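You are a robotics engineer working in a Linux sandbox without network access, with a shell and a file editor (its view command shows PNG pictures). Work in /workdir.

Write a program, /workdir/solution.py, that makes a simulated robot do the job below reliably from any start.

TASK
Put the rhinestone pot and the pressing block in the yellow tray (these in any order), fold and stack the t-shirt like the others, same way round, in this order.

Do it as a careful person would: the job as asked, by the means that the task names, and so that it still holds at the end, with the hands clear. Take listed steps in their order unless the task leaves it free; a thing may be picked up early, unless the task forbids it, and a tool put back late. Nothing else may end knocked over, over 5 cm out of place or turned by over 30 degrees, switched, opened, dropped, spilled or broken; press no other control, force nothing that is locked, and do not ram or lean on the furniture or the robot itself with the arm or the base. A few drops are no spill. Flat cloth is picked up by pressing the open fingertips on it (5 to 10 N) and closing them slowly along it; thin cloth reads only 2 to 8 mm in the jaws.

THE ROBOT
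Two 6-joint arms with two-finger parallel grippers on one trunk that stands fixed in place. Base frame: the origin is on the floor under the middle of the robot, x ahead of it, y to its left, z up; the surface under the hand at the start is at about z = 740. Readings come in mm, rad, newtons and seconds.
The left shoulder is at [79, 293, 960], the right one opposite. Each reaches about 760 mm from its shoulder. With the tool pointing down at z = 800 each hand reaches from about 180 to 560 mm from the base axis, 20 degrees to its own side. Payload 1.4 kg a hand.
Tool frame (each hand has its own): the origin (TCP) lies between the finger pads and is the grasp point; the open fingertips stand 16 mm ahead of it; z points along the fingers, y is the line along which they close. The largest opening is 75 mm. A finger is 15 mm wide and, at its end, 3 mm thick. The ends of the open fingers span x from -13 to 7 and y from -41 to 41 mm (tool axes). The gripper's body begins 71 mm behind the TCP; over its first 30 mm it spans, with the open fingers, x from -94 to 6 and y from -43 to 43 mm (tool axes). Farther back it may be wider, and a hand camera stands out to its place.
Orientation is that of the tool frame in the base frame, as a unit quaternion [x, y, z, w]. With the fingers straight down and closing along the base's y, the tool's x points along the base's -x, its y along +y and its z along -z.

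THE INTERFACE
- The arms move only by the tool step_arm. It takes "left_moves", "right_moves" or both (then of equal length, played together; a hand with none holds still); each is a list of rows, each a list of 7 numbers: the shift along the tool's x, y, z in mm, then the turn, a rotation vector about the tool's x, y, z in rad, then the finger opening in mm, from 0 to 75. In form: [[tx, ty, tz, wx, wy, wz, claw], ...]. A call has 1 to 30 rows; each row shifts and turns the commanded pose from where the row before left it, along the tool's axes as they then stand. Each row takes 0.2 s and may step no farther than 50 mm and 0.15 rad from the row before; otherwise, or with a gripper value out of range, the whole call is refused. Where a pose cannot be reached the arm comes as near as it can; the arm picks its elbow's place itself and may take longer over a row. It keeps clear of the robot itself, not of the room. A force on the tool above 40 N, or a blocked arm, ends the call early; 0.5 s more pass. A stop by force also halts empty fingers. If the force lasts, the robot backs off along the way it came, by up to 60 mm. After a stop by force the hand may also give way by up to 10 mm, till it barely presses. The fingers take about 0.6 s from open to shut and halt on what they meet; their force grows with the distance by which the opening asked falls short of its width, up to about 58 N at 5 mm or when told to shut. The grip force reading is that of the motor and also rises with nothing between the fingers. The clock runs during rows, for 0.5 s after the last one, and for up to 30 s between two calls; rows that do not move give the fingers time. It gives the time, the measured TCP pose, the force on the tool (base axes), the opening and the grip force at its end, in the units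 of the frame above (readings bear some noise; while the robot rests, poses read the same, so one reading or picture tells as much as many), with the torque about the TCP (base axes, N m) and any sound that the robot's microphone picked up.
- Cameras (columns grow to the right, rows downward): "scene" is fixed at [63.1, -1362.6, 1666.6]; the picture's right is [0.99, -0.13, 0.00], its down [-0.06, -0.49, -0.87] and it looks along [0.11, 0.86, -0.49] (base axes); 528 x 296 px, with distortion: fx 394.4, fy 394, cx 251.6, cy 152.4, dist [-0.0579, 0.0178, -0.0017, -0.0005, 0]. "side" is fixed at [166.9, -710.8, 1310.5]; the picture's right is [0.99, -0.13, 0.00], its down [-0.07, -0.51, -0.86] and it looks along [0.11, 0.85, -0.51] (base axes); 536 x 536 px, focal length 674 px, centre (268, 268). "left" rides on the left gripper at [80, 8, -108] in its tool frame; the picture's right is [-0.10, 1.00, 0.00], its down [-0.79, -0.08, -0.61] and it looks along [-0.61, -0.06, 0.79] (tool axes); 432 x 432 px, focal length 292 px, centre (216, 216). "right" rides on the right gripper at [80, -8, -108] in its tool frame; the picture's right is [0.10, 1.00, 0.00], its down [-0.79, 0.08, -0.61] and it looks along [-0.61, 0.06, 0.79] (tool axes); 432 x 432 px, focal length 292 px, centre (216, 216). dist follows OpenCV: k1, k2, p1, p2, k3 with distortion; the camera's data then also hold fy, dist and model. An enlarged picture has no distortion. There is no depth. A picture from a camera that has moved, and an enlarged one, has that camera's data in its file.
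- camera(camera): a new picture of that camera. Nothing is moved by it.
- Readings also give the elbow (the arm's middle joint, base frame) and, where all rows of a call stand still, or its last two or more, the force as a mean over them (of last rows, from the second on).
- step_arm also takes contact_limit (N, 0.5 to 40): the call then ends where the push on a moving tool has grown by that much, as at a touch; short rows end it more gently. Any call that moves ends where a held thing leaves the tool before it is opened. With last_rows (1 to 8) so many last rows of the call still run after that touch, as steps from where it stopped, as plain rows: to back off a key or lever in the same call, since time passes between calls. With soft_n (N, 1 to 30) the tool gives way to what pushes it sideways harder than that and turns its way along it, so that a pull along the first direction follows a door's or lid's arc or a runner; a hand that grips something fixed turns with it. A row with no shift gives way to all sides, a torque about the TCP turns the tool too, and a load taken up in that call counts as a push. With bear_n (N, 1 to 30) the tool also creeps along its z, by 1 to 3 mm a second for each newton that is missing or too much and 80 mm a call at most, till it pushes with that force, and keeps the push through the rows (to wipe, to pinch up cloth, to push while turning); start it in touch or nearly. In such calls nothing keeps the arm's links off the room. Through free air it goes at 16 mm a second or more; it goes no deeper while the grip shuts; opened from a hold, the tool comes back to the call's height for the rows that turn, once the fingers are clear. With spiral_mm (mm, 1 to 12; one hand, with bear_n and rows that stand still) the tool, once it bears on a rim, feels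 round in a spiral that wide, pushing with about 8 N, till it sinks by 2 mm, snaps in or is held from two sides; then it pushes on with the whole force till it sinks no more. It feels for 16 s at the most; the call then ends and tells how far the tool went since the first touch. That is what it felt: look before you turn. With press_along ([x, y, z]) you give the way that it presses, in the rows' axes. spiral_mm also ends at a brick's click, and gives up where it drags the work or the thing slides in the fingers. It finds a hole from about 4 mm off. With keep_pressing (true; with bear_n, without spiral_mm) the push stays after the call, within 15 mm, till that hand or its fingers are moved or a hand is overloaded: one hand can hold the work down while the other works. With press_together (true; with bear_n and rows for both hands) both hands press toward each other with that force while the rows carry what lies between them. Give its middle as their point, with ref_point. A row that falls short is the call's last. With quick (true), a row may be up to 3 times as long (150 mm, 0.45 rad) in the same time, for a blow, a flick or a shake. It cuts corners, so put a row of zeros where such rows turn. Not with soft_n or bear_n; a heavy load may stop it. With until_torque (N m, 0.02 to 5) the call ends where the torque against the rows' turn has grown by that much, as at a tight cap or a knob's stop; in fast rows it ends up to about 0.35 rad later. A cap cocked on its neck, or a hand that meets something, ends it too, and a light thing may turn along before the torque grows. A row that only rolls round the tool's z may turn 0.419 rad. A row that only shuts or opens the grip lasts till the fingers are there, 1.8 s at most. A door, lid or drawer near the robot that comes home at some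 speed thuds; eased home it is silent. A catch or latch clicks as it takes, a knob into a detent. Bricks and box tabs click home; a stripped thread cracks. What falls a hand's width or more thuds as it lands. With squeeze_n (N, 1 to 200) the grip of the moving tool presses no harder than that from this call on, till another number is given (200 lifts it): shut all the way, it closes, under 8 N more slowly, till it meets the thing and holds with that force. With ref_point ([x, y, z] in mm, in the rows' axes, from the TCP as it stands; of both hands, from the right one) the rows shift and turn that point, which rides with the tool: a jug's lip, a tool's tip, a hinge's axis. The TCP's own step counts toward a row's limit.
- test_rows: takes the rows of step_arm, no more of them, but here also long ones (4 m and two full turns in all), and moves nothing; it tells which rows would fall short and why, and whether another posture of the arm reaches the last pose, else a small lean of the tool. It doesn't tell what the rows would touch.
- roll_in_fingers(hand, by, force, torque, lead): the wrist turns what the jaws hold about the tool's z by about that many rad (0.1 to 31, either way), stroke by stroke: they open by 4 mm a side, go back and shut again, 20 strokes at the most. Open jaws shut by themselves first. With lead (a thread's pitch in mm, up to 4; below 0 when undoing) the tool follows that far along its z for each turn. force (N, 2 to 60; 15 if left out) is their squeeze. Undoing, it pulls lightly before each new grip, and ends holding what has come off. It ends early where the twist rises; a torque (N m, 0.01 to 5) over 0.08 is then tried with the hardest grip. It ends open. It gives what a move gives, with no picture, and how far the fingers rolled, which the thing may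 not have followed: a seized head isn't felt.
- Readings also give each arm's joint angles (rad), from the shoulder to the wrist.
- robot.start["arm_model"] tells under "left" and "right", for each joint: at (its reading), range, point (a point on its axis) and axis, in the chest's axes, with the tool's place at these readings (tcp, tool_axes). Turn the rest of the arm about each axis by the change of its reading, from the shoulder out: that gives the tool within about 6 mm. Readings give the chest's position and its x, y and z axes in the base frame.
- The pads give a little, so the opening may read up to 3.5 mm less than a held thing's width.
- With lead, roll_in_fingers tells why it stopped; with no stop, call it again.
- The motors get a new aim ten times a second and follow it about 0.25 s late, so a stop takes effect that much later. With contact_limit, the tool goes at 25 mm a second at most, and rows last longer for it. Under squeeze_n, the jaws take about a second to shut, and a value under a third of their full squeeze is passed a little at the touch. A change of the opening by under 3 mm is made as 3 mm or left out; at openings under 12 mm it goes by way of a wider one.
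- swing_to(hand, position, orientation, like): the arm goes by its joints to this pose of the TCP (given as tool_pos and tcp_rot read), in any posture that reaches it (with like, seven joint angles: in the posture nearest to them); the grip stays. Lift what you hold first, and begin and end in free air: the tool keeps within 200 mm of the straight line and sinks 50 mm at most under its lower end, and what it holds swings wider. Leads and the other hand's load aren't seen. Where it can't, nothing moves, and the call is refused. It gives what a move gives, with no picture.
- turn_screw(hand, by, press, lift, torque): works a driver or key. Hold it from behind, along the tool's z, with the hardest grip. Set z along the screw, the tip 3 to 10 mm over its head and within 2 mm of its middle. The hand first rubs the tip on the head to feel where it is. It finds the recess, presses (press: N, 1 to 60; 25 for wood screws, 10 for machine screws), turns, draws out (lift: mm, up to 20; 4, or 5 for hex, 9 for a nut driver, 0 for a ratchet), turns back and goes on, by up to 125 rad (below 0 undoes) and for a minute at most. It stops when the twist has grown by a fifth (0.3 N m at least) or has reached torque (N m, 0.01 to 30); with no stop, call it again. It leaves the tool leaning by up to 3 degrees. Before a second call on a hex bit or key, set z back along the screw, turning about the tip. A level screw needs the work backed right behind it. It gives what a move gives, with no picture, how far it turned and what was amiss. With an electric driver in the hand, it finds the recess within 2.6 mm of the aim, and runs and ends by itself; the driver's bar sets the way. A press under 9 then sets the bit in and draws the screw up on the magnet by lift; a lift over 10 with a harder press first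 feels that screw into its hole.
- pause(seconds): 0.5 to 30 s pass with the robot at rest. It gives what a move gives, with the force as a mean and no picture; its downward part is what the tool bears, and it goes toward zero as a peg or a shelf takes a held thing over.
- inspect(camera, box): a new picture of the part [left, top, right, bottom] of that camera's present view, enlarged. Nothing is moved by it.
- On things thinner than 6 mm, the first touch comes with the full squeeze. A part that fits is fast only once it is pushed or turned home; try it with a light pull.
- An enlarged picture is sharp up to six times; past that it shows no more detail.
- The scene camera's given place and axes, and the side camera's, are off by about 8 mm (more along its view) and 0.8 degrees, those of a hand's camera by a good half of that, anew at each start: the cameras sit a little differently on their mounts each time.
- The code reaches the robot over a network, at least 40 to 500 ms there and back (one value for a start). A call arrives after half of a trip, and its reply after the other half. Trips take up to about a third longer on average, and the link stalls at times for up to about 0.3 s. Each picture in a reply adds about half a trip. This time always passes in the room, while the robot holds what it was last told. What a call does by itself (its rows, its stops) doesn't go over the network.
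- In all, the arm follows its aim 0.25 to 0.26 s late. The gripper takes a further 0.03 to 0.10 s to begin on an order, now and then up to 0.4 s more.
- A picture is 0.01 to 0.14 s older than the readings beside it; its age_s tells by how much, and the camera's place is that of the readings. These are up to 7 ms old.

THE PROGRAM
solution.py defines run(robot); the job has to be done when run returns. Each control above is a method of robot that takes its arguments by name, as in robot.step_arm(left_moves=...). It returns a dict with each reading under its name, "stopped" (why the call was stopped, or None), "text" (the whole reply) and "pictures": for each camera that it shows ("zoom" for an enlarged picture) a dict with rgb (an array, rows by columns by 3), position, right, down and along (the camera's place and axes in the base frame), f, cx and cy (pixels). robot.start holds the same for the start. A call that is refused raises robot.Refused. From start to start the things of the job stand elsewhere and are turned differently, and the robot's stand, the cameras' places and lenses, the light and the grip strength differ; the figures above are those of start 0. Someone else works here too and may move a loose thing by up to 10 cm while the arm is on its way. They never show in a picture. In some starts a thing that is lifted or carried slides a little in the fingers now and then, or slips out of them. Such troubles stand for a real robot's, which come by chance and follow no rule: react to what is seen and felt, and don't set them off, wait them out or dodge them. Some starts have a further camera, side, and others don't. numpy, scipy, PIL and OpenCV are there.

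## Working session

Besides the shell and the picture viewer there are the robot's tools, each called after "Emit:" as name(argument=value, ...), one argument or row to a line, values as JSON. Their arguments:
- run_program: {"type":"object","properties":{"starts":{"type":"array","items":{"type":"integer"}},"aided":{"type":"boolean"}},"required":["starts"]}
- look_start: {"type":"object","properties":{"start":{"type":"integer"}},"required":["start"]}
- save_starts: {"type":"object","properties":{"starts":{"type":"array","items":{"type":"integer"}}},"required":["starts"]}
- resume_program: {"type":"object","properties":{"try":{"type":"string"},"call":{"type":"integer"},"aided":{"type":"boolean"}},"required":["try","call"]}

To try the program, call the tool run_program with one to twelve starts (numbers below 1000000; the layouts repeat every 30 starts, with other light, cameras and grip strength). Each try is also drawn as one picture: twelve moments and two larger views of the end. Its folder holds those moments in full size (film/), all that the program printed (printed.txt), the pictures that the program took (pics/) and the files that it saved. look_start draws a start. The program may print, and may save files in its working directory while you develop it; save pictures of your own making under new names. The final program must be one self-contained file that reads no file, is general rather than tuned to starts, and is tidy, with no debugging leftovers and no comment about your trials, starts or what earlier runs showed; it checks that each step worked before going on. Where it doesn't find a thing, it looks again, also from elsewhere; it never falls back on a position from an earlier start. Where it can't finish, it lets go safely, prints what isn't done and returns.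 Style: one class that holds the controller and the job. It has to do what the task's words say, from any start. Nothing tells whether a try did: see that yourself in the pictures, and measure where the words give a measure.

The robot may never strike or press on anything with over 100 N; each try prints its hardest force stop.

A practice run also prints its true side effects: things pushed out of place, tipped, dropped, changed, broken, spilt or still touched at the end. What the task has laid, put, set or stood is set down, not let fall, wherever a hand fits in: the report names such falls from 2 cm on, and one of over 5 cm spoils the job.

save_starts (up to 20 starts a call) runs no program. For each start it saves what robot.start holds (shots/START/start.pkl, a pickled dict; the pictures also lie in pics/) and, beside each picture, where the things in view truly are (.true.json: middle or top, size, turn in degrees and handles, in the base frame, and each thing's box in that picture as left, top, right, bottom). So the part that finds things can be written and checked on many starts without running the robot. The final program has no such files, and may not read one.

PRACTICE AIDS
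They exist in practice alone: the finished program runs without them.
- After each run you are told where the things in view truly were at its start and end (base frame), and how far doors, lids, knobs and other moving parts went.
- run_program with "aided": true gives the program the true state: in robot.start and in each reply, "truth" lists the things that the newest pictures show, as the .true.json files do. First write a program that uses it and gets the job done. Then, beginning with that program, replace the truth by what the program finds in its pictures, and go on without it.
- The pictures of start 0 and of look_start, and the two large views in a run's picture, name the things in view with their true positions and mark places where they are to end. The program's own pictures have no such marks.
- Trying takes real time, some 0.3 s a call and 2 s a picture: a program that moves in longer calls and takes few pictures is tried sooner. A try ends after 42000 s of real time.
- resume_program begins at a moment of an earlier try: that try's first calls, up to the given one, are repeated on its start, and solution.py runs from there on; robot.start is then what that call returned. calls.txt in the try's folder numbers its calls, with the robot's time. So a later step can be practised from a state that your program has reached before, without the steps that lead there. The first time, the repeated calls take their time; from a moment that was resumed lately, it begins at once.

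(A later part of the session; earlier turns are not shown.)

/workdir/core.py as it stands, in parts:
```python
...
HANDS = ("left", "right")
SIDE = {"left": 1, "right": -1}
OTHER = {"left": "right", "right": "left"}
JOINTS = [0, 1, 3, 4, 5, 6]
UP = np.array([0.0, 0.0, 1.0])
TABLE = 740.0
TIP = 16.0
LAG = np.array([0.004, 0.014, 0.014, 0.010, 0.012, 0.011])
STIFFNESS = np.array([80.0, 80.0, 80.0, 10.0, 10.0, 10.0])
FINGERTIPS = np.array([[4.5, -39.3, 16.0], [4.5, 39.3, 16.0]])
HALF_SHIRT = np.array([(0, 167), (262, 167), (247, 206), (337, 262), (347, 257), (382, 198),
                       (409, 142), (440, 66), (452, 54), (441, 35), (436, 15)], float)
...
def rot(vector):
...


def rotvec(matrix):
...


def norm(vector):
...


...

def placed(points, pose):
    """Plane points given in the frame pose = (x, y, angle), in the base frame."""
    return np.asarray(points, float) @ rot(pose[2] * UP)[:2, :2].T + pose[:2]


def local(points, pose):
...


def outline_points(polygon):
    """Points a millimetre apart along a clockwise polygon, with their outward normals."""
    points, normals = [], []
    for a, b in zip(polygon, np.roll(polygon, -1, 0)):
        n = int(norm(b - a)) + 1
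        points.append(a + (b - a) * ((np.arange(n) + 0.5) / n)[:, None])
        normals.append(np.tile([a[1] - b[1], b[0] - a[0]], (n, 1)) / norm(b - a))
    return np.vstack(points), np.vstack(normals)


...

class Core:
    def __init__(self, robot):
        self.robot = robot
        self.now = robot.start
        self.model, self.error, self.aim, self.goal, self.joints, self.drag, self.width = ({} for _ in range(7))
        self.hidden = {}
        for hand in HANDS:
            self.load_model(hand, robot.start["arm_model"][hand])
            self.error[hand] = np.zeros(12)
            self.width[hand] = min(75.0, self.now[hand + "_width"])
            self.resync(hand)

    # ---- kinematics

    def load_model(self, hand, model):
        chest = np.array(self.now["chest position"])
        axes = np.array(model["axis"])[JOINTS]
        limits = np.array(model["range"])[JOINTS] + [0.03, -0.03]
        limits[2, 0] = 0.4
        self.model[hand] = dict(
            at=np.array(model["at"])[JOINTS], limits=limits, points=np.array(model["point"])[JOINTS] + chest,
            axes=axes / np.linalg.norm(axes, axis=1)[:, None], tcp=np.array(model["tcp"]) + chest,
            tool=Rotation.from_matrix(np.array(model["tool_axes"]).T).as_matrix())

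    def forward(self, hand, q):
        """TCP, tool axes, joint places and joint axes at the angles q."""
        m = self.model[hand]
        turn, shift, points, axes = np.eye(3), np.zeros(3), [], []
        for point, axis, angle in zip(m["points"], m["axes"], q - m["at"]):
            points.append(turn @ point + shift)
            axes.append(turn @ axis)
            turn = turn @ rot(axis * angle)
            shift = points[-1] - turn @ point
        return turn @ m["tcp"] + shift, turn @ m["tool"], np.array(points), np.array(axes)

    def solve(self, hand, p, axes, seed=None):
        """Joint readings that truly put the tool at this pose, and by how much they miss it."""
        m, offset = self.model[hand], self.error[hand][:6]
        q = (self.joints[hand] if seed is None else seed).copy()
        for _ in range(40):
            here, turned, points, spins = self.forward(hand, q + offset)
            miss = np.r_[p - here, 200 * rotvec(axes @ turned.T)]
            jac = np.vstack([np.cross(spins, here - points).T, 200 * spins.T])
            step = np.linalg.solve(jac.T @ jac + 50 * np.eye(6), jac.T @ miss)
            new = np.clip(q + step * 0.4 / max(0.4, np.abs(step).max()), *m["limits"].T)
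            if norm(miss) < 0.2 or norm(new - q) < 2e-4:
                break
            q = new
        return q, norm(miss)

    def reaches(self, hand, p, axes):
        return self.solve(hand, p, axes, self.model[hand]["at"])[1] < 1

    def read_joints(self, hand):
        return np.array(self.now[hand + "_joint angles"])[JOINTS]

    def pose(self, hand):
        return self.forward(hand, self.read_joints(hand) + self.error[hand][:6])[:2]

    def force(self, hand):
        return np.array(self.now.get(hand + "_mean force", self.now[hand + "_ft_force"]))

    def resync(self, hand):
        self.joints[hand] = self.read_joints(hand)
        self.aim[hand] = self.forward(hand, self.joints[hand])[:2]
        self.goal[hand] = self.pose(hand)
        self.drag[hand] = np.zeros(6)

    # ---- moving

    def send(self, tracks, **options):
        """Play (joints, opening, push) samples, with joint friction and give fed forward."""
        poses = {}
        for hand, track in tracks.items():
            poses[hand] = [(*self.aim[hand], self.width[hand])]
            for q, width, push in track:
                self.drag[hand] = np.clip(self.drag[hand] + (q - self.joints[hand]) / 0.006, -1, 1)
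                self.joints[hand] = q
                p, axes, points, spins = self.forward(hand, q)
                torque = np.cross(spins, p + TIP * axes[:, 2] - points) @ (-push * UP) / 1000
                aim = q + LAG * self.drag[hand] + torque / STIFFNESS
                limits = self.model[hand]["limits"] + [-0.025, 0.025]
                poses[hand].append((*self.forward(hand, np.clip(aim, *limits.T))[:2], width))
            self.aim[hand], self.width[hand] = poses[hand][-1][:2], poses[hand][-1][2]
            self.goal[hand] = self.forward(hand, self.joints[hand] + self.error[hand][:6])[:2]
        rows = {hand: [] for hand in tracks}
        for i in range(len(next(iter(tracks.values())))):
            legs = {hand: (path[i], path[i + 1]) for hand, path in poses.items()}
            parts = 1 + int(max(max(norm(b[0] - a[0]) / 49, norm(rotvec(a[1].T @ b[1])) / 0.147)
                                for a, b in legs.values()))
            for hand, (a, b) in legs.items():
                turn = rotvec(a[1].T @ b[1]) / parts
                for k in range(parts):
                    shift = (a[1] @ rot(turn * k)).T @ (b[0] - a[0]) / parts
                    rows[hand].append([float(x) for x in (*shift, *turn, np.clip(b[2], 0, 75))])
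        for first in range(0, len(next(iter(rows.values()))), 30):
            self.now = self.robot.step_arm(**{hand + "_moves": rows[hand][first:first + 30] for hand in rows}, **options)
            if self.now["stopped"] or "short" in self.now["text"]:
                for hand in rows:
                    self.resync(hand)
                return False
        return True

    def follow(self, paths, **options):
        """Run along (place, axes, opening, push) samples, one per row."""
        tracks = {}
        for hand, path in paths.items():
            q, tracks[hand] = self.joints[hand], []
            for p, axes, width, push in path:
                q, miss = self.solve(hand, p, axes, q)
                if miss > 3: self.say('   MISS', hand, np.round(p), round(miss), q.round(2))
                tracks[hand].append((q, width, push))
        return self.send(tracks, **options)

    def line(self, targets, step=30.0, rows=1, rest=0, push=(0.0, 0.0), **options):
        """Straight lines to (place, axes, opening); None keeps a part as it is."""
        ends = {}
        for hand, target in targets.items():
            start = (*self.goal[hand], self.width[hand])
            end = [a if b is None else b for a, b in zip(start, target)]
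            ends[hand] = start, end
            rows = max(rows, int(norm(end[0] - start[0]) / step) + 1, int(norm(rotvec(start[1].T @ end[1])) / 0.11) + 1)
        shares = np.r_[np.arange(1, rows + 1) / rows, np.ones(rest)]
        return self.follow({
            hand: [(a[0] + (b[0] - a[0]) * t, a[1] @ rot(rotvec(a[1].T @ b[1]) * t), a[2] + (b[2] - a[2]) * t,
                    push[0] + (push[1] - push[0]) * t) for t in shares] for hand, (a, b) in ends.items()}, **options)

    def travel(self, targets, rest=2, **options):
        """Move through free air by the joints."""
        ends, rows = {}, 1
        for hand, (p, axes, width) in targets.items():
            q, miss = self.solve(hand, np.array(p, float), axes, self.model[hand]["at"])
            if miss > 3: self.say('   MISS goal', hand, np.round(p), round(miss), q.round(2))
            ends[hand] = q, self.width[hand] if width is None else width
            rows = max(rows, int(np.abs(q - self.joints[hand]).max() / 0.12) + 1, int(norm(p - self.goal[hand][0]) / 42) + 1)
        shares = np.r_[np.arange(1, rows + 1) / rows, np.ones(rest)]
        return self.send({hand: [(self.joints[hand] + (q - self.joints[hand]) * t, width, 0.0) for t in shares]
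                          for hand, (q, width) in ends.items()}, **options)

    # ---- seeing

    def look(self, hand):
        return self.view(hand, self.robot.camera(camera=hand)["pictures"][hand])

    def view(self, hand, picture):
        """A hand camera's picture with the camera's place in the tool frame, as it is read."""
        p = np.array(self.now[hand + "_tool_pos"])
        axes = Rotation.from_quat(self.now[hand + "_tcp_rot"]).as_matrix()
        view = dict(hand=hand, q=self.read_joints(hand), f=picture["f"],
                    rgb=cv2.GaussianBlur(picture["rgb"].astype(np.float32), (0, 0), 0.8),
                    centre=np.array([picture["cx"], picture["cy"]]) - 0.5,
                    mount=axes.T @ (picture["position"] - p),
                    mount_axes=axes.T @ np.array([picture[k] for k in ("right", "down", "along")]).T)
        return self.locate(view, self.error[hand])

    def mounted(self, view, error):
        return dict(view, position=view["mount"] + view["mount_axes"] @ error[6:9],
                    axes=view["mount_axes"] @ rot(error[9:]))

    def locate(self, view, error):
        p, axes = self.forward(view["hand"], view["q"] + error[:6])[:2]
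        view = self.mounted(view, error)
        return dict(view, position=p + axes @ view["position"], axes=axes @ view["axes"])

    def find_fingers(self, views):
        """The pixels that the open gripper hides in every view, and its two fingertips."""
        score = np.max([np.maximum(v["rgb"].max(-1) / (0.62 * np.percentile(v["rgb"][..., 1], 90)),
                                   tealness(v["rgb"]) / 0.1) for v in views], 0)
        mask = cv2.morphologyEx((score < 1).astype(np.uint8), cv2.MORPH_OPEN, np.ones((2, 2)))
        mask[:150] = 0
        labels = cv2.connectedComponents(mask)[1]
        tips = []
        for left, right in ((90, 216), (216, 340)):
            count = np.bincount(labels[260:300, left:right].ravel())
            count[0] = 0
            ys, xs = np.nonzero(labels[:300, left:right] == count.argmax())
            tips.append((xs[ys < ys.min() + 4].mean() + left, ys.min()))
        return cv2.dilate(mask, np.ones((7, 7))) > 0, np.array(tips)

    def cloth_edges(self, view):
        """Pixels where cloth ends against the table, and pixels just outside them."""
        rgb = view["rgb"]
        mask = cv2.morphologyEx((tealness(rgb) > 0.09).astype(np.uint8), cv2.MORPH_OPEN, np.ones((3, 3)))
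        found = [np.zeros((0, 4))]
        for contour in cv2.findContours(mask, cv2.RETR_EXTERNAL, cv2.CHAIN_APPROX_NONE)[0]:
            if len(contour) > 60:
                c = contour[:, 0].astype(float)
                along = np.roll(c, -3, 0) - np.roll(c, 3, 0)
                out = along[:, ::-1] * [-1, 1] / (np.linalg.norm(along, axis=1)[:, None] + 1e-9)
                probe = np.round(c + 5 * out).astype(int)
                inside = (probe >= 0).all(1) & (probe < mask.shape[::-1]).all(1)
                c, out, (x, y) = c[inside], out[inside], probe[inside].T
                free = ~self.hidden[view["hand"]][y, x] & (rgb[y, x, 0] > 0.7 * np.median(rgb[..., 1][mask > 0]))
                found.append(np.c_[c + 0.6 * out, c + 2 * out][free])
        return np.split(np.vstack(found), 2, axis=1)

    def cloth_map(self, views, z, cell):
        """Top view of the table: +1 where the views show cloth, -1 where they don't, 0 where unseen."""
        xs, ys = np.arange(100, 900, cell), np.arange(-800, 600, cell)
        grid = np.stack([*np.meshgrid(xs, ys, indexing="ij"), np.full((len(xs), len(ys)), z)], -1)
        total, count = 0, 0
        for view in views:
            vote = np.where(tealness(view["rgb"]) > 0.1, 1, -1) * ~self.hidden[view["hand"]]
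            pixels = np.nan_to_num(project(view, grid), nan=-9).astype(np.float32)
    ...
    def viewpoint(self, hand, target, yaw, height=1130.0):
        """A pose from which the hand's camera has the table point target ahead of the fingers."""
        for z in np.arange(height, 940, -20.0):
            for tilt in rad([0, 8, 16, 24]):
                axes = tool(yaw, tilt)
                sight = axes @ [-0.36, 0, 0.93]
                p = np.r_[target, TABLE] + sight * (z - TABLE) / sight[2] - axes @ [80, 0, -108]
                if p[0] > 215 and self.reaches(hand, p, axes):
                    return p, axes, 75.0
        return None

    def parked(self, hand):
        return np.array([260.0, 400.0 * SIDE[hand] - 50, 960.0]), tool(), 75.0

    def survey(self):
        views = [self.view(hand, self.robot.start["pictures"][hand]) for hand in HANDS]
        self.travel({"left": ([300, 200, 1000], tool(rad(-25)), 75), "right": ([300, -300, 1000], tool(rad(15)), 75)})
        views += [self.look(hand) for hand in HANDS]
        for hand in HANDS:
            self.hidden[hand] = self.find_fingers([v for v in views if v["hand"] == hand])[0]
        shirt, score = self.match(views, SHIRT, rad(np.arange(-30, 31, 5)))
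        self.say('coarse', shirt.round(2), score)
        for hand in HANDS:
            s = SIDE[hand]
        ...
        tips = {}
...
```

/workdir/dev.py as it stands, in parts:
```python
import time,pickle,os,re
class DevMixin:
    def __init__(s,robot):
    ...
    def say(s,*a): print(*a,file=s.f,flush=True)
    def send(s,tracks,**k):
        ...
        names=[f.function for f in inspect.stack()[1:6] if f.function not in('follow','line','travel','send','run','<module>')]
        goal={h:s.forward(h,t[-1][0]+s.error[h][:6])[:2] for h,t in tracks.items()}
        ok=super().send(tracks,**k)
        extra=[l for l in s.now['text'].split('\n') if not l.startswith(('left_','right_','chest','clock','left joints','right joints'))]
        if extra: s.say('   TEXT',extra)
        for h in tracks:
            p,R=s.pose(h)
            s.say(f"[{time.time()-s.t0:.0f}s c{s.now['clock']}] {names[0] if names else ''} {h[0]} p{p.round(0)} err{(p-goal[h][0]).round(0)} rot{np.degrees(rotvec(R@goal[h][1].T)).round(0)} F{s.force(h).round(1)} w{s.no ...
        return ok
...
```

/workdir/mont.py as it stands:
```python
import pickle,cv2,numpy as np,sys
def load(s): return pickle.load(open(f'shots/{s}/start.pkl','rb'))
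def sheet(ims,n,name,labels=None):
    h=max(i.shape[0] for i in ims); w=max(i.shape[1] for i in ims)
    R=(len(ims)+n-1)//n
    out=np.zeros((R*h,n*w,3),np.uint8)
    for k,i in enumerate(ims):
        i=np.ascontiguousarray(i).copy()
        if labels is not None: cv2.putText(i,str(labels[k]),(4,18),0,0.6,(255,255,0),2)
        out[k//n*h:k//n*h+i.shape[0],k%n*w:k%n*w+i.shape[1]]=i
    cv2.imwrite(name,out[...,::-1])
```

```bash
cd /workdir && cp core.py core_v1.py && python3 - <<'E'
s=open('core.py').read()
head,rest=s.split('class Core:')
see=rest[rest.index('    # ---- seeing'):]
head=head.replace('TIP = 16.0\n','TIP = np.array([-3.0, 0.0, 16.0])\n')
head=head.replace('HALF_SHIRT =','''# Spheres that cover an arm: link (upper arm, forearm, wrist, tool), centre and radius; the last two are the fingers.
HULL = np.array([(0, 200, 0, 0, 45), (0, 275, 0, 0, 65), (1, 58, -45, 0, 65), (1, 145, -25, 0, 38), (1, 200, -11, 0, 40),
                 (1, 245, 0, 0, 51), (2, 31, 3, 0, 45), (2, 95, -22, 0, 38), (3, -45, 0, -154, 35), (3, -45, 0, -110, 33),
                 (3, -80, -38, -62, 18), (3, -80, 38, -62, 18), (3, -8, -45, -62, 18), (3, -8, 45, -62, 18),
                 (3, 20, 0, -118, 14), (3, 55, 0, -118, 14), (3, 90, 0, -118, 20), (3, -30, 0, -35, 24), (3, -3, 0, 0, 20)])
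HALF_SHIRT =''',1)
body='''class Core:
    def __init__(self, robot):
        self.robot = robot
        self.now = robot.start
        self.model, self.error, self.aim, self.joints, self.drag, self.width, self.hidden = ({} for _ in range(7))
        self.blocks = dict(stand=(np.zeros(3), (152, 450), 875), table=(np.zeros(3), (2000, 2000), TABLE))
        for hand in HANDS:
            self.load_model(hand, robot.start["arm_model"][hand])
            self.error[hand] = np.zeros(12)
            self.width[hand] = min(75.0, self.now[hand + "_width"])
            self.resync(hand)

    # ---- kinematics

    def load_model(self, hand, model):
        chest = np.array(self.now["chest position"])
        axes = np.array(model["axis"])[JOINTS]
        limits = np.array(model["range"])[JOINTS] + [0.05, -0.05]
        limits[2, 0] = 0.4
        self.model[hand] = dict(
            at=np.array(model["at"])[JOINTS], limits=limits, points=np.array(model["point"])[JOINTS] + chest,
            axes=axes / np.linalg.norm(axes, axis=1)[:, None], tcp=np.array(model["tcp"]) + chest,
            tool=Rotation.from_matrix(np.array(model["tool_axes"]).T).as_matrix())

    def forward(self, hand, q):
        """TCP, tool axes, joint places and joint axes at the angles q."""
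        m = self.model[hand]
        turn, shift, points, axes = np.eye(3), np.zeros(3), [], []
        for point, axis, angle in zip(m["points"], m["axes"], q - m["at"]):
            points.append(turn @ point + shift)
            axes.append(turn @ axis)
            turn = turn @ rot(axis * angle)
            shift = points[-1] - turn @ point
        return turn @ m["tcp"] + shift, turn @ m["tool"], np.array(points), np.array(axes)

    def fingertips(self, hand, q):
        """Where the middle between the fingertips truly is at the readings q, and the tool's axes."""
        p, axes = self.forward(hand, q + self.error[hand][:6])[:2]
        return p + axes @ TIP, axes

    def read_joints(self, hand):
        return np.array(self.now[hand + "_joint angles"])[JOINTS]

    def pose(self, hand):
        return self.fingertips(hand, self.read_joints(hand))

    def goal(self, hand):
        return self.fingertips(hand, self.joints[hand])

    def force(self, hand):
        return np.array(self.now.get(hand + "_mean force", self.now[hand + "_ft_force"]))

    def arrange(self, wishes, seeds=None, firm=1.0, turning=25.0, level=0.0):
        """Joints that put the fingertips at the wished places, clear of everything, with the tool
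        turned as nearly as wished; and by how many mm that fails."""
        q = {**self.joints, **(seeds or {})}
        link, radius = HULL[:, 0].astype(int), HULL[:, 4]
        moved = np.arange(6) <= np.array([1, 2, 3, 5])[link][:, None]
        low, high = np.vstack([self.model[hand]["limits"] for hand in HANDS]).T
        free = np.repeat([hand in wishes for hand in HANDS], 6)
        x = np.clip(np.r_[q["left"], q["right"]], low, high)
        for _ in range(80):
            rows, wants, centres, rates, fault = [], [], [], [], 0.0
            for n, hand in enumerate(HANDS):
                p, axes, points, spins = self.forward(hand, x[6 * n:6 * n + 6] + self.error[hand][:6])
                own = np.eye(12)[6 * n:6 * n + 6]
                along = points[2:5] - points[1:4]
                along /= np.linalg.norm(along, axis=1)[:, None]
                frames = np.r_[np.stack([along, np.cross(spins[1:4], along), spins[1:4]], -1), [axes]]
                centre = np.einsum("kij,kj->ki", frames[link], HULL[:, 1:4]) + np.r_[points[1:4], [p]][link]
                rate = np.einsum("kji,jm->kim", np.cross(spins, centre[:, None] - points) * moved[..., None], own)
                centres.append(centre)
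                rates.append(rate)
                if hand not in wishes:
                    continue
                tip = p + axes @ TIP
                miss = wishes[hand][0] - tip
                rows += [firm * np.cross(spins, tip - points).T @ own, turning * spins.T @ own,
                         level * np.cross(spins, axes[:, 1]).T[2:] @ own]
                wants += [firm * miss, turning * rotvec(wishes[hand][1] @ axes.T), [-level * axes[2, 1]]]
                fault = max(fault, firm * norm(miss))
                for name, block in self.blocks.items():
                    gap, away = block_gap(block, centre)
                    lack = np.where(np.arange(len(gap)) < len(gap) - 2 * (name != "stand"), radius + 12 - gap, 0)
                    rows.append(np.einsum("ki,kim->km", away, rate)[lack > 0])
                    wants.append(lack[lack > 0])
            apart = centres[0][:, None] - centres[1]
            distance = np.linalg.norm(apart, axis=-1)
            lack = radius[:, None] + radius + 22 - distance
            i, j = np.nonzero(lack > 0)
            rows.append(np.einsum("ki,kim->km", apart[i, j] / distance[i, j, None], rates[0][i] - rates[1][j]))
            wants.append(lack[i, j])
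            jac, want = np.vstack(rows), np.concatenate(wants)
            fault = max([fault, *np.concatenate([w for w in wants if len(w) != 3] + [[0]])])
            slope = jac.T @ want
            jac = jac * (free & ~((x <= low) & (slope < 0)) & ~((x >= high) & (slope > 0)))
            step = np.linalg.solve(jac.T @ jac + 400 * np.eye(12), jac.T @ want)
            x, before = np.clip(x + step * 0.12 / max(0.12, np.abs(step).max()), low, high), x
            if norm(x - before) < 4e-4:
                break
        return {hand: x[6 * n:6 * n + 6] for n, hand in enumerate(HANDS) if hand in wishes}, fault

    def home(self, hands):
        return {hand: self.model[hand]["at"] for hand in hands}

    # ---- moving

    def resync(self, hand):
        self.joints[hand] = self.read_joints(hand)
        self.aim[hand] = self.forward(hand, self.joints[hand])[:2]
        self.drag[hand] = np.zeros(6)

    def anchor(self, hand):
        """After a move that was cut short, make the commanded pose a known one again."""
        self.resync(hand)
        try:
            self.now = self.robot.swing_to(hand=hand, position=list(self.now[hand + "_tool_pos"]),
                                           orientation=list(self.now[hand + "_tcp_rot"]),
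                                           like=list(self.now[hand + "_joint angles"]))
        except self.robot.Refused as e:
            self.say('   REFUSED', e)

    def send(self, tracks, **options):
        """Play (joints, opening, push) samples, with joint friction and give fed forward."""
        poses = {}
        for hand, track in tracks.items():
            poses[hand] = [(*self.aim[hand], self.width[hand])]
            for q, width, push in track:
                self.drag[hand] = np.clip(self.drag[hand] + (q - self.joints[hand]) / 0.006, -1, 1)
                self.joints[hand] = q
                p, axes, points, spins = self.forward(hand, q)
                torque = np.cross(spins, p + axes @ TIP - points) @ (-push * UP) / 1000
                aim = q + LAG * self.drag[hand] + torque / STIFFNESS
                limits = self.model[hand]["limits"] + [-0.04, 0.04]
                poses[hand].append((*self.forward(hand, np.clip(aim, *limits.T))[:2], width))
            self.aim[hand], self.width[hand] = poses[hand][-1][:2], poses[hand][-1][2]
        rows = {hand: [] for hand in tracks}
        for i in range(len(next(iter(tracks.values())))):
            legs = {hand: (path[i], path[i + 1]) for hand, path in poses.items()}
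            parts = 1 + int(max(max(norm(b[0] - a[0]) / 49, norm(rotvec(a[1].T @ b[1])) / 0.147)
                                for a, b in legs.values()))
            for hand, (a, b) in legs.items():
                turn = rotvec(a[1].T @ b[1]) / parts
                for k in range(parts):
                    shift = (a[1] @ rot(turn * k)).T @ (b[0] - a[0]) / parts
                    rows[hand].append([float(x) for x in (*shift, *turn, np.clip(b[2], 0, 75))])
        for first in range(0, len(next(iter(rows.values()))), 30):
            self.now = self.robot.step_arm(**{hand + "_moves": rows[hand][first:first + 30] for hand in rows}, **options)
            if self.now["stopped"] or "short" in self.now["text"]:
                self.trouble = self.now["text"]
                for hand in rows:
                    self.anchor(hand)
                return False
        return True

    def follow(self, paths, firm=1.0, turning=25.0, **options):
        """Run along (fingertip place, axes, opening, push) samples, one per row."""
        tracks, q = {hand: [] for hand in paths}, None
        for samples in zip(*paths.values()):
            wishes = dict(zip(paths, samples))
            q, fault = self.arrange(wishes, q, firm, turning)
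            if fault > 5: self.say('   FAULT', round(fault), [w[0].round() for w in wishes.values()])
            for hand, wish in wishes.items():
                tracks[hand].append((q[hand], *wish[2:]))
        return self.send(tracks, **options)

    def line(self, targets, step=30.0, rows=1, rest=0, push=(0.0, 0.0), **options):
        """Straight lines to (fingertip place, axes, opening); None keeps a part as it is."""
        ends = {}
        for hand, target in targets.items():
            start = (*self.goal(hand), self.width[hand])
            end = [a if b is None else b for a, b in zip(start, target)]
            ends[hand] = start, end
            rows = max(rows, int(norm(end[0] - start[0]) / step) + 1, int(norm(rotvec(start[1].T @ end[1])) / 0.11) + 1)
        shares = np.r_[np.arange(1, rows + 1) / rows, np.ones(rest)]
        return self.follow({
            hand: [(a[0] + (b[0] - a[0]) * t, blend(a[1], b[1], t), a[2] + (b[2] - a[2]) * t,
                    push[0] + (push[1] - push[0]) * t) for t in shares] for hand, (a, b) in ends.items()}, **options)

    def travel(self, targets, rest=2, **options):
        """Move through free air by the joints, giving way where the arms would come too close."""
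        wishes = {hand: (np.array(p, float), axes) for hand, (p, axes, _) in targets.items()}
        ends, fault = self.arrange(wishes, self.home(wishes))
        if fault > 5: self.say('   FAULT goal', round(fault), [w[0].round() for w in wishes.values()])
        rows = 1 + int(max(max(np.abs(q - self.joints[hand]).max() / 0.12, norm(wishes[hand][0] - self.goal(hand)[0]) / 42)
                           for hand, q in ends.items()))
        tracks, q = {hand: [] for hand in ends}, None
        for t in np.r_[np.arange(1, rows + 1) / rows, np.ones(rest)]:
            between = {hand: self.joints[hand] + (end - self.joints[hand]) * t for hand, end in ends.items()}
            q, fault = self.arrange({hand: self.fingertips(hand, between[hand]) for hand in ends}, q or between, 0.15)
            if fault > 10: self.say('   FAULT way', round(fault))
            for hand, (_, _, width) in targets.items():
                tracks[hand].append((q[hand] if t < 1 else ends[hand], self.width[hand] if width is None else width, 0.0))
        return self.send(tracks, **options)

'''
head=head.replace('def placed(','''def blend(a, b, share):
    return a @ rot(rotvec(a.T @ b) * share)


def placed(''',1)
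head=head.replace('def outline_points(','''def block_gap(block, points):
    """Distances of points from a block (pose, half sizes, top), and the ways in which they grow."""
    pose, half, top = block
    flat = local(points, pose)
    beyond = np.c_[np.abs(flat) - half, points[:, 2] - top]
    away = np.where(beyond.max(1, keepdims=True) > 0, np.maximum(beyond, 0), beyond == beyond.max(1, keepdims=True))
    away /= np.linalg.norm(away, axis=1)[:, None]
    return (away * beyond).sum(1), (away * np.c_[np.sign(flat), np.ones(len(flat))]) @ rot(pose[2] * UP).T


def outline_points(''',1)
see=see.replace('''        for hand in HANDS:
            self.goal[hand] = self.forward(hand, self.joints[hand] + self.error[hand][:6])[:2]
''','')
see=see.replace('''- axes @ [80, 0, -108]
                if p[0] > 215 and self.reaches(hand, p, axes):
                    return p, axes, 75.0''','''- axes @ ([80, 0, -108] - TIP)
                if p[0] > 215 and self.arrange({hand: (p, axes)}, self.home([hand]), turning=200)[1] < 1:
                    return p, axes, 75.0''')
see=see.replace('400.0 * SIDE[hand] - 50, 960.0','400.0 * SIDE[hand] - 50, 945.0').replace('200, 1000]','200, 985]').replace('-300, 1000]','-300, 985]')
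open('core.py','w').write(head+body+see)
d=open('dev.py').read()
d=d.replace("goal={h:s.forward(h,t[-1][0]+s.error[h][:6])[:2] for h,t in tracks.items()}","goal={h:s.fingertips(h,t[-1][0]) for h,t in tracks.items()}; s.trouble=None")
d=d.replace("for l in s.now['text'].split","for l in (s.trouble or s.now['text']).split")
d=d.replace("if extra: s.say('   TEXT',extra)","if extra: s.say('   TEXT',str(extra).replace('out of reach, approached as far as the arm can',''))")
d=d.replace("rot{np.degrees(rotvec(R@goal[h][1].T)).round(0)}","ypr{ypr(R)}")
d=d.replace("class DevMixin:","""def ypr(R):
    z=R[:,2]; return np.degrees([np.arctan2(-R[0,1],R[1,1]),np.arctan2(z[0],-z[2]),np.arctan2(z[1],-z[2])]).round().astype(int)
class DevMixin:""")
open('dev.py','w').write(d)
E
grep -n "fault = max(\[" core.py; cat > chk.py <<'E'
import pickle,numpy as np
from core import *
arm,body=pickle.load(open('col.pkl','rb'))
link=np.array([0,1,2,4])[HULL[:,0].astype(int)]; r=HULL[:,4]
def cen(F): G=F[:,link]; return np.einsum('nkij,kj->nki',G[...,:3],HULL[:,1:4])+G[...,3]
a,b,c=cen(arm[:,0]),cen(arm[:,1]),cen(body[:,0])
D=(np.linalg.norm(a[:,:,None]-b[:,None],axis=-1)-r[:,None]-r).min((1,2))
E=np.array([(block_gap((np.zeros(3),(152,450),875),x)[0]-r).min() for x in c])
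print(np.percentile(D,[1,5,25,50,75,95,99]).round(),np.percentile(E,[1,5,25,50,75,95,99]).round())
E
python3 chk.py
```

```text
194:            fault = max([fault, *np.concatenate([w for w in wants if len(w) != 3] + [[0]])])
[-32. -23. -11.  -4.   3.  12.  20.] [-26. -19.   0.   7.  14.  28.  45.]
```

```bash
cd /workdir && cat >> chk.py <<'E'
np.set_printoptions(suppress=True,linewidth=160)
G=np.array([block_gap((np.zeros(3),(152,450),875),x)[0]-r for x in c]); k=G.argmin(1)
for j in range(len(r)):
    if (k==j).sum(): print(j,HULL[j],(k==j).sum(),np.percentile(E[k==j],[5,50,95]).round())
for i in np.nonzero(E>28)[0][:25]: print(round(E[i]),k[i],c[i,k[i]].round(),body[i,0,4,:,3].round(),body[i,0,4,:,2].round(1),c[i,16].round())
E
python3 chk.py
```

```text
[-32. -23. -11.  -4.   3.  12.  20.] [-26. -19.   0.   7.  14.  28.  45.]
5 [  1 245   0   0  51] 1 [14. 14. 14.]
6 [ 2 31  3  0 45] 6 [-3.  3. 11.]
8 [   3  -45    0 -154   35] 7 [-7.  1.  9.]
10 [  3 -80 -38 -62  18] 4 [ 5.  7. 12.]
11 [  3 -80  38 -62  18] 26 [ 7. 21. 24.]
12 [  3  -8 -45 -62  18] 69 [-1. 13. 26.]
13 [  3  -8  45 -62  18] 113 [ 1. 14. 29.]
14 [   3   20    0 -118   14] 2 [-21. -13.  -4.]
15 [   3   55    0 -118   14] 2 [-4.  0.  4.]
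16 [   3   90    0 -118   20] 314 [-23.   2.  16.]
17 [  3 -30   0 -35  24] 1 [32. 32. 32.]
18 [ 3 -3  0  0 20] 84 [-14.  11.  39.]
51 18 [ 217. -209.  903.] [ 215. -211.  902.] [ 0.3  0.  -0.9] [ 122. -282.  994.]
44 18 [ 203. -352.  914.] [ 201. -350.  913.] [ 0.2 -0.2 -1. ] [ 117. -261.  998.]
60 16 [ 133. -303.  955.] [ 246. -247.  876.] [ 0.4  0.1 -0.9] [ 133. -303.  955.]
35 13 [ 181. -260.  920.] [ 208. -294.  856.] [-0.2 -0.2 -1. ] [ 204. -355.  991.]
32 18 [ 204. -333.  803.] [ 201. -333.  803.] [-0.2  0.  -1. ] [ 133. -320.  934.]
34 18 [ 206. -411.  866.] [ 206. -414.  866.] [-0.2 -0.1 -1. ] [ 209. -492.  993.]
36 16 [ 126. -333.  931.] [ 260. -384.  893.] [ 0.5 -0.5 -0.7] [ 126. -333.  931.]
31 13 [177. -30. 917.] [205. -68. 856.] [-0.1 -0.2 -1. ] [ 184. -126.  991.]
36 18 [ 201. -324.  902.] [ 199. -325.  900.] [ 0.6  0.1 -0.8] [  61. -367.  935.]
44 16 [ 130. -336.  939.] [ 233. -430.  887.] [ 0.3 -0.5 -0.8] [ 130. -336.  939.]
32 13 [ 176. -201.  919.] [ 203. -247.  863.] [-0.1 -0.2 -1. ] [ 169. -291. 1000.]
45 13 [ 206. -174.  908.] [ 224. -206.  840.] [ 0.1  0.2 -1. ] [ 133. -265.  941.]
37 16 [ 126. -314.  932.] [ 222. -203.  907.] [ 0.5  0.5 -0.7] [ 126. -314.  932.]
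53 12 [ 199. -416.  928.] [ 258. -386.  888.] [ 0.5 -0.1 -0.8] [ 148. -309.  950.]
46 16 [ 134. -297.  941.] [ 240. -259.  844.] [ 0.2 -0.  -1. ] [ 134. -297.  941.]
51 18 [ 223. -287.  874.] [ 220. -287.  874.] [ 0. -0. -1.] [ 130. -286.  992.]
31 11 [ 174. -152.  918.] [ 203. -239.  861.] [-0.1 -0.1 -1. ] [ 218. -315.  988.]
48 16 [ 137. -301.  943.] [ 271. -316.  881.] [ 0.5 -0.2 -0.9] [ 137. -301.  943.]
28 12 [ 161. -376.  920.] [ 209. -382.  859.] [ 0. -0. -1.] [ 228. -291.  975.]
28 13 [170. -40. 917.] [203. -70. 854.] [-0.1 -0.  -1. ] [ 167. -146.  976.]
44 18 [ 216. -319.  864.] [ 213. -318.  864.] [-0.1  0.  -1. ] [ 137. -293.  990.]
28 13 [ 190. -181.  901.] [ 202. -218.  835.] [-0.3 -0.  -1. ] [ 182. -283.  967.]
29 13 [ 195. -174.  895.] [ 225. -217.  839.] [ 0.2 -0.  -1. ] [ 132. -266.  944.]
33 18 [ 205. -408.  870.] [ 204. -411.  871.] [-0.  -0.2 -1. ] [ 197. -479. 1002.]
30 18 [ 194. -435.  902.] [ 193. -433.  901.] [ 0.3 -0.3 -0.9] [ 140. -316.  976.]
```

```bash
cd /workdir && python3 - <<'E'
s=open('core.py').read()
s=s.replace("(3, -80, -38, -62, 18), (3, -80, 38, -62, 18), (3, -8, -45, -62, 18), (3, -8, 45, -62, 18)","(3, -80, -42, -64, 18), (3, -80, 42, -64, 18), (3, -8, -50, -66, 18), (3, -8, 50, -66, 18)")
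s=s.replace("""dict(stand=(np.zeros(3), (152, 450), 875), table=(np.zeros(3), (2000, 2000), TABLE))
        for hand in HANDS:
            self.load_model(hand, robot.start["arm_model"][hand])
""","""dict(stand=(np.zeros(3), (158, 450), 880), table=(np.zeros(3), (2000, 2000), TABLE))
        for hand in HANDS:
            self.load_model(hand, robot.start["arm_model"][hand])
            self.blocks[hand] = np.r_[self.model[hand]["points"][0, :2], 0], (58, 50), 970
""")
s=s.replace("rows, wants, centres, rates, fault = [], [], [], [], 0.0","rows, wants, centres, rates, fault = [], [], [], [], 0.0")
s=s.replace("""                    wants.append(lack[lack > 0])
""","""                    wants.append(lack[lack > 0])
                    fault = max(fault, lack.max())
""")
s=s.replace("""            fault = max([fault, *np.concatenate([w for w in wants if len(w) != 3] + [[0]])])
""","""            fault = max(fault, lack.max())
""")
open('core.py','w').write(s)
E
cat > off.py <<'E'
import pickle,numpy as np,time,copy
from core import *
import core
from mont import load
np.set_printoptions(suppress=True,linewidth=200)
def ypr(R):
    z=R[:,2]; return np.degrees([np.arctan2(-R[0,1],R[1,1]),np.arctan2(z[0],-z[2]),np.arctan2(z[1],-z[2])]).round().astype(int)
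class Rob:
    def __init__(s,n=6): s.start=load(n)
class Off:
    verbose=False
    def say(s,*a): print(*a)
    def send(s,tracks,**k):
        for h,t in tracks.items():
            jump=np.abs(np.diff([s.joints[h]]+[x[0] for x in t],axis=0)).max()
            if jump>0.3: print('   JUMP',h,round(jump,2))
            s.joints[h]=t[-1][0]; s.width[h]=t[-1][1]
            q=np.zeros(7); q[JOINTS]=t[-1][0]; s.now=dict(s.now); s.now[h+'_joint angles']=q
            if s.verbose: print('  ',h,s.pose(h)[0].round(),ypr(s.pose(h)[1]),t[-1][0].round(2))
        return True
class O(Off,Core): pass
E
cat > o1.py <<'E'
from off import *
d=O(Rob())
def show(tag,w,seeds=None,**k):
    t=time.time(); q,f=d.arrange(w,seeds or d.home(w),**k)
    print(f'  {tag}:{f:.0f}',*[str(ypr(d.fingertips(h,q[h])[1])) for h in w],end=' |'); return q
for x0 in (212,262,312):
  for cy in (-170,-70,-20):
    for sd in (1,-1):
        if sd<0 and cy==-70: continue
        c=cy if sd>0 else max(cy,-35); own='left' if sd>0 else 'right'; oth=OTHER[own]; c2=max(cy,-35); u=max(35,265-x0)
        print(x0,cy,sd,end='')
        q=show('pinch',{own:(np.array([x0+325,c+sd*242,745.]),tool(0,rad(25))),oth:(np.array([x0+u,c+sd*157,742.]),tool(0,0))},level=300)
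        R={h:d.fingertips(h,q[h])[1] for h in q}
        if c2!=c: q=show('drag',{own:(np.array([x0+325,c2+sd*170,890.]),R[own]),oth:(np.array([x0+u,c2+sd*115,830.]),R[oth])},q)
        q=show('mid',{own:(np.array([x0+325,c2+sd*96,860.]),R[own]),oth:(np.array([x0+u,c2+sd*96,785.]),R[oth])},q)
        q=show('end',{own:(np.array([x0+325,c2-sd*30,755.]),R[own]),oth:(np.array([x0+u,c2+sd*55,752.]),rot([sd*0.5,0,0])@R[oth])},q)
        print()
E
time python3 o1.py
```

```text
212 -170 1  pinch:0 [ 0 25  0] [ 0 -7  0] |  drag:1 [-1 26 -1] [0 2 2] |  mid:0 [ 2 25  2] [ 1 -5 -3] |  end:0 [ 0 27 -2] [ 0 -8 29] |
212 -170 -1  pinch:3 [ 0 25  0] [20 -7  3] |  mid:0 [-2 25 -2] [20 -5  5] |  end:0 [ 0 25  0] [ 22  -8 -26] |
212 -70 1  pinch:0 [ 0 25  0] [ 0 -7  0] |  drag:1 [-1 26 -1] [0 2 2] |  mid:0 [ 2 25  2] [ 1 -5 -3] |  end:0 [ 0 27 -2] [ 0 -8 29] |
212 -20 1  pinch:0 [ 0 25  0] [ 0 -7  0] |  mid:0 [ 2 25  2] [ 1 -5 -2] |  end:0 [ 0 26  0] [ 0 -8 29] |
212 -20 -1  pinch:2 [ 0 25  0] [13 -6 -2] |  mid:0 [-2 25 -2] [12 -2  1] |  end:0 [ 0 25  0] [ 14  -7 -30] |
262 -170 1  pinch:0 [ 0 25  0] [0 0 0] |  drag:0 [ 0 25  0] [0 0 0] |  mid:0 [ 0 26 -1] [0 0 1] |  end:1 [-2 34 -8] [ 0  0 29] |
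262 -170 -1  pinch:8 [ 0 25  0] [11  5  7] |  mid:0 [ 0 28  2] [11  4  6] |  end:0 [ 0 27  1] [ 12   5 -22] |
262 -70 1  pinch:0 [ 0 25  0] [0 0 0] |  drag:0 [ 0 25  0] [0 0 0] |  mid:0 [ 0 26 -1] [0 0 1] |  end:1 [-2 34 -8] [ 0  0 29] |
262 -20 1  pinch:0 [ 0 25  0] [0 0 0] |  mid:0 [ 0 26 -1] [0 0 1] |  end:0 [-2 33 -6] [ 0  0 29] |
262 -20 -1  pinch:2 [ 0 25  0] [2 5 3] |  mid:0 [ 0 27  1] [3 5 2] |  end:0 [ 1 28  2] [  3   6 -25] |
312 -170 1  pinch:0 [-1 30  0] [0 0 0] |  drag:0 [-1 31 -1] [0 0 0] |  mid:0 [-2 34 -4] [0 0 1] |  end:16 [ -6  42 -18] [-1  7 33] |
312 -170 -1  pinch:2 [ 0 25  0] [-7 22 -3] |  mid:0 [ 1 31  3] [-8 22 -6] |  end:1 [ 2 35  7] [ -8  25 -32] |
312 -70 1  pinch:0 [ 0 25  0] [0 0 0] |  drag:0 [-1 31 -2] [0 0 0] |  mid:0 [-1 34 -5] [0 0 1] |  end:19 [ -6  41 -19] [-1  7 31] |
312 -20 1  pinch:0 [ 0 25  0] [-1  5  0] |  mid:0 [-1 33 -5] [-1  5  3] |  end:1 [ -4  40 -14] [-1  9 30] |
312 -20 -1  pinch:1 [ 0 25  0] [-4 18 -1] |  mid:0 [ 1 32  4] [-4 17 -5] |  end:1 [ 2 37  8] [ -5  20 -30] |
real	0m3.471s
user	0m3.598s
sys	0m0.052s
```

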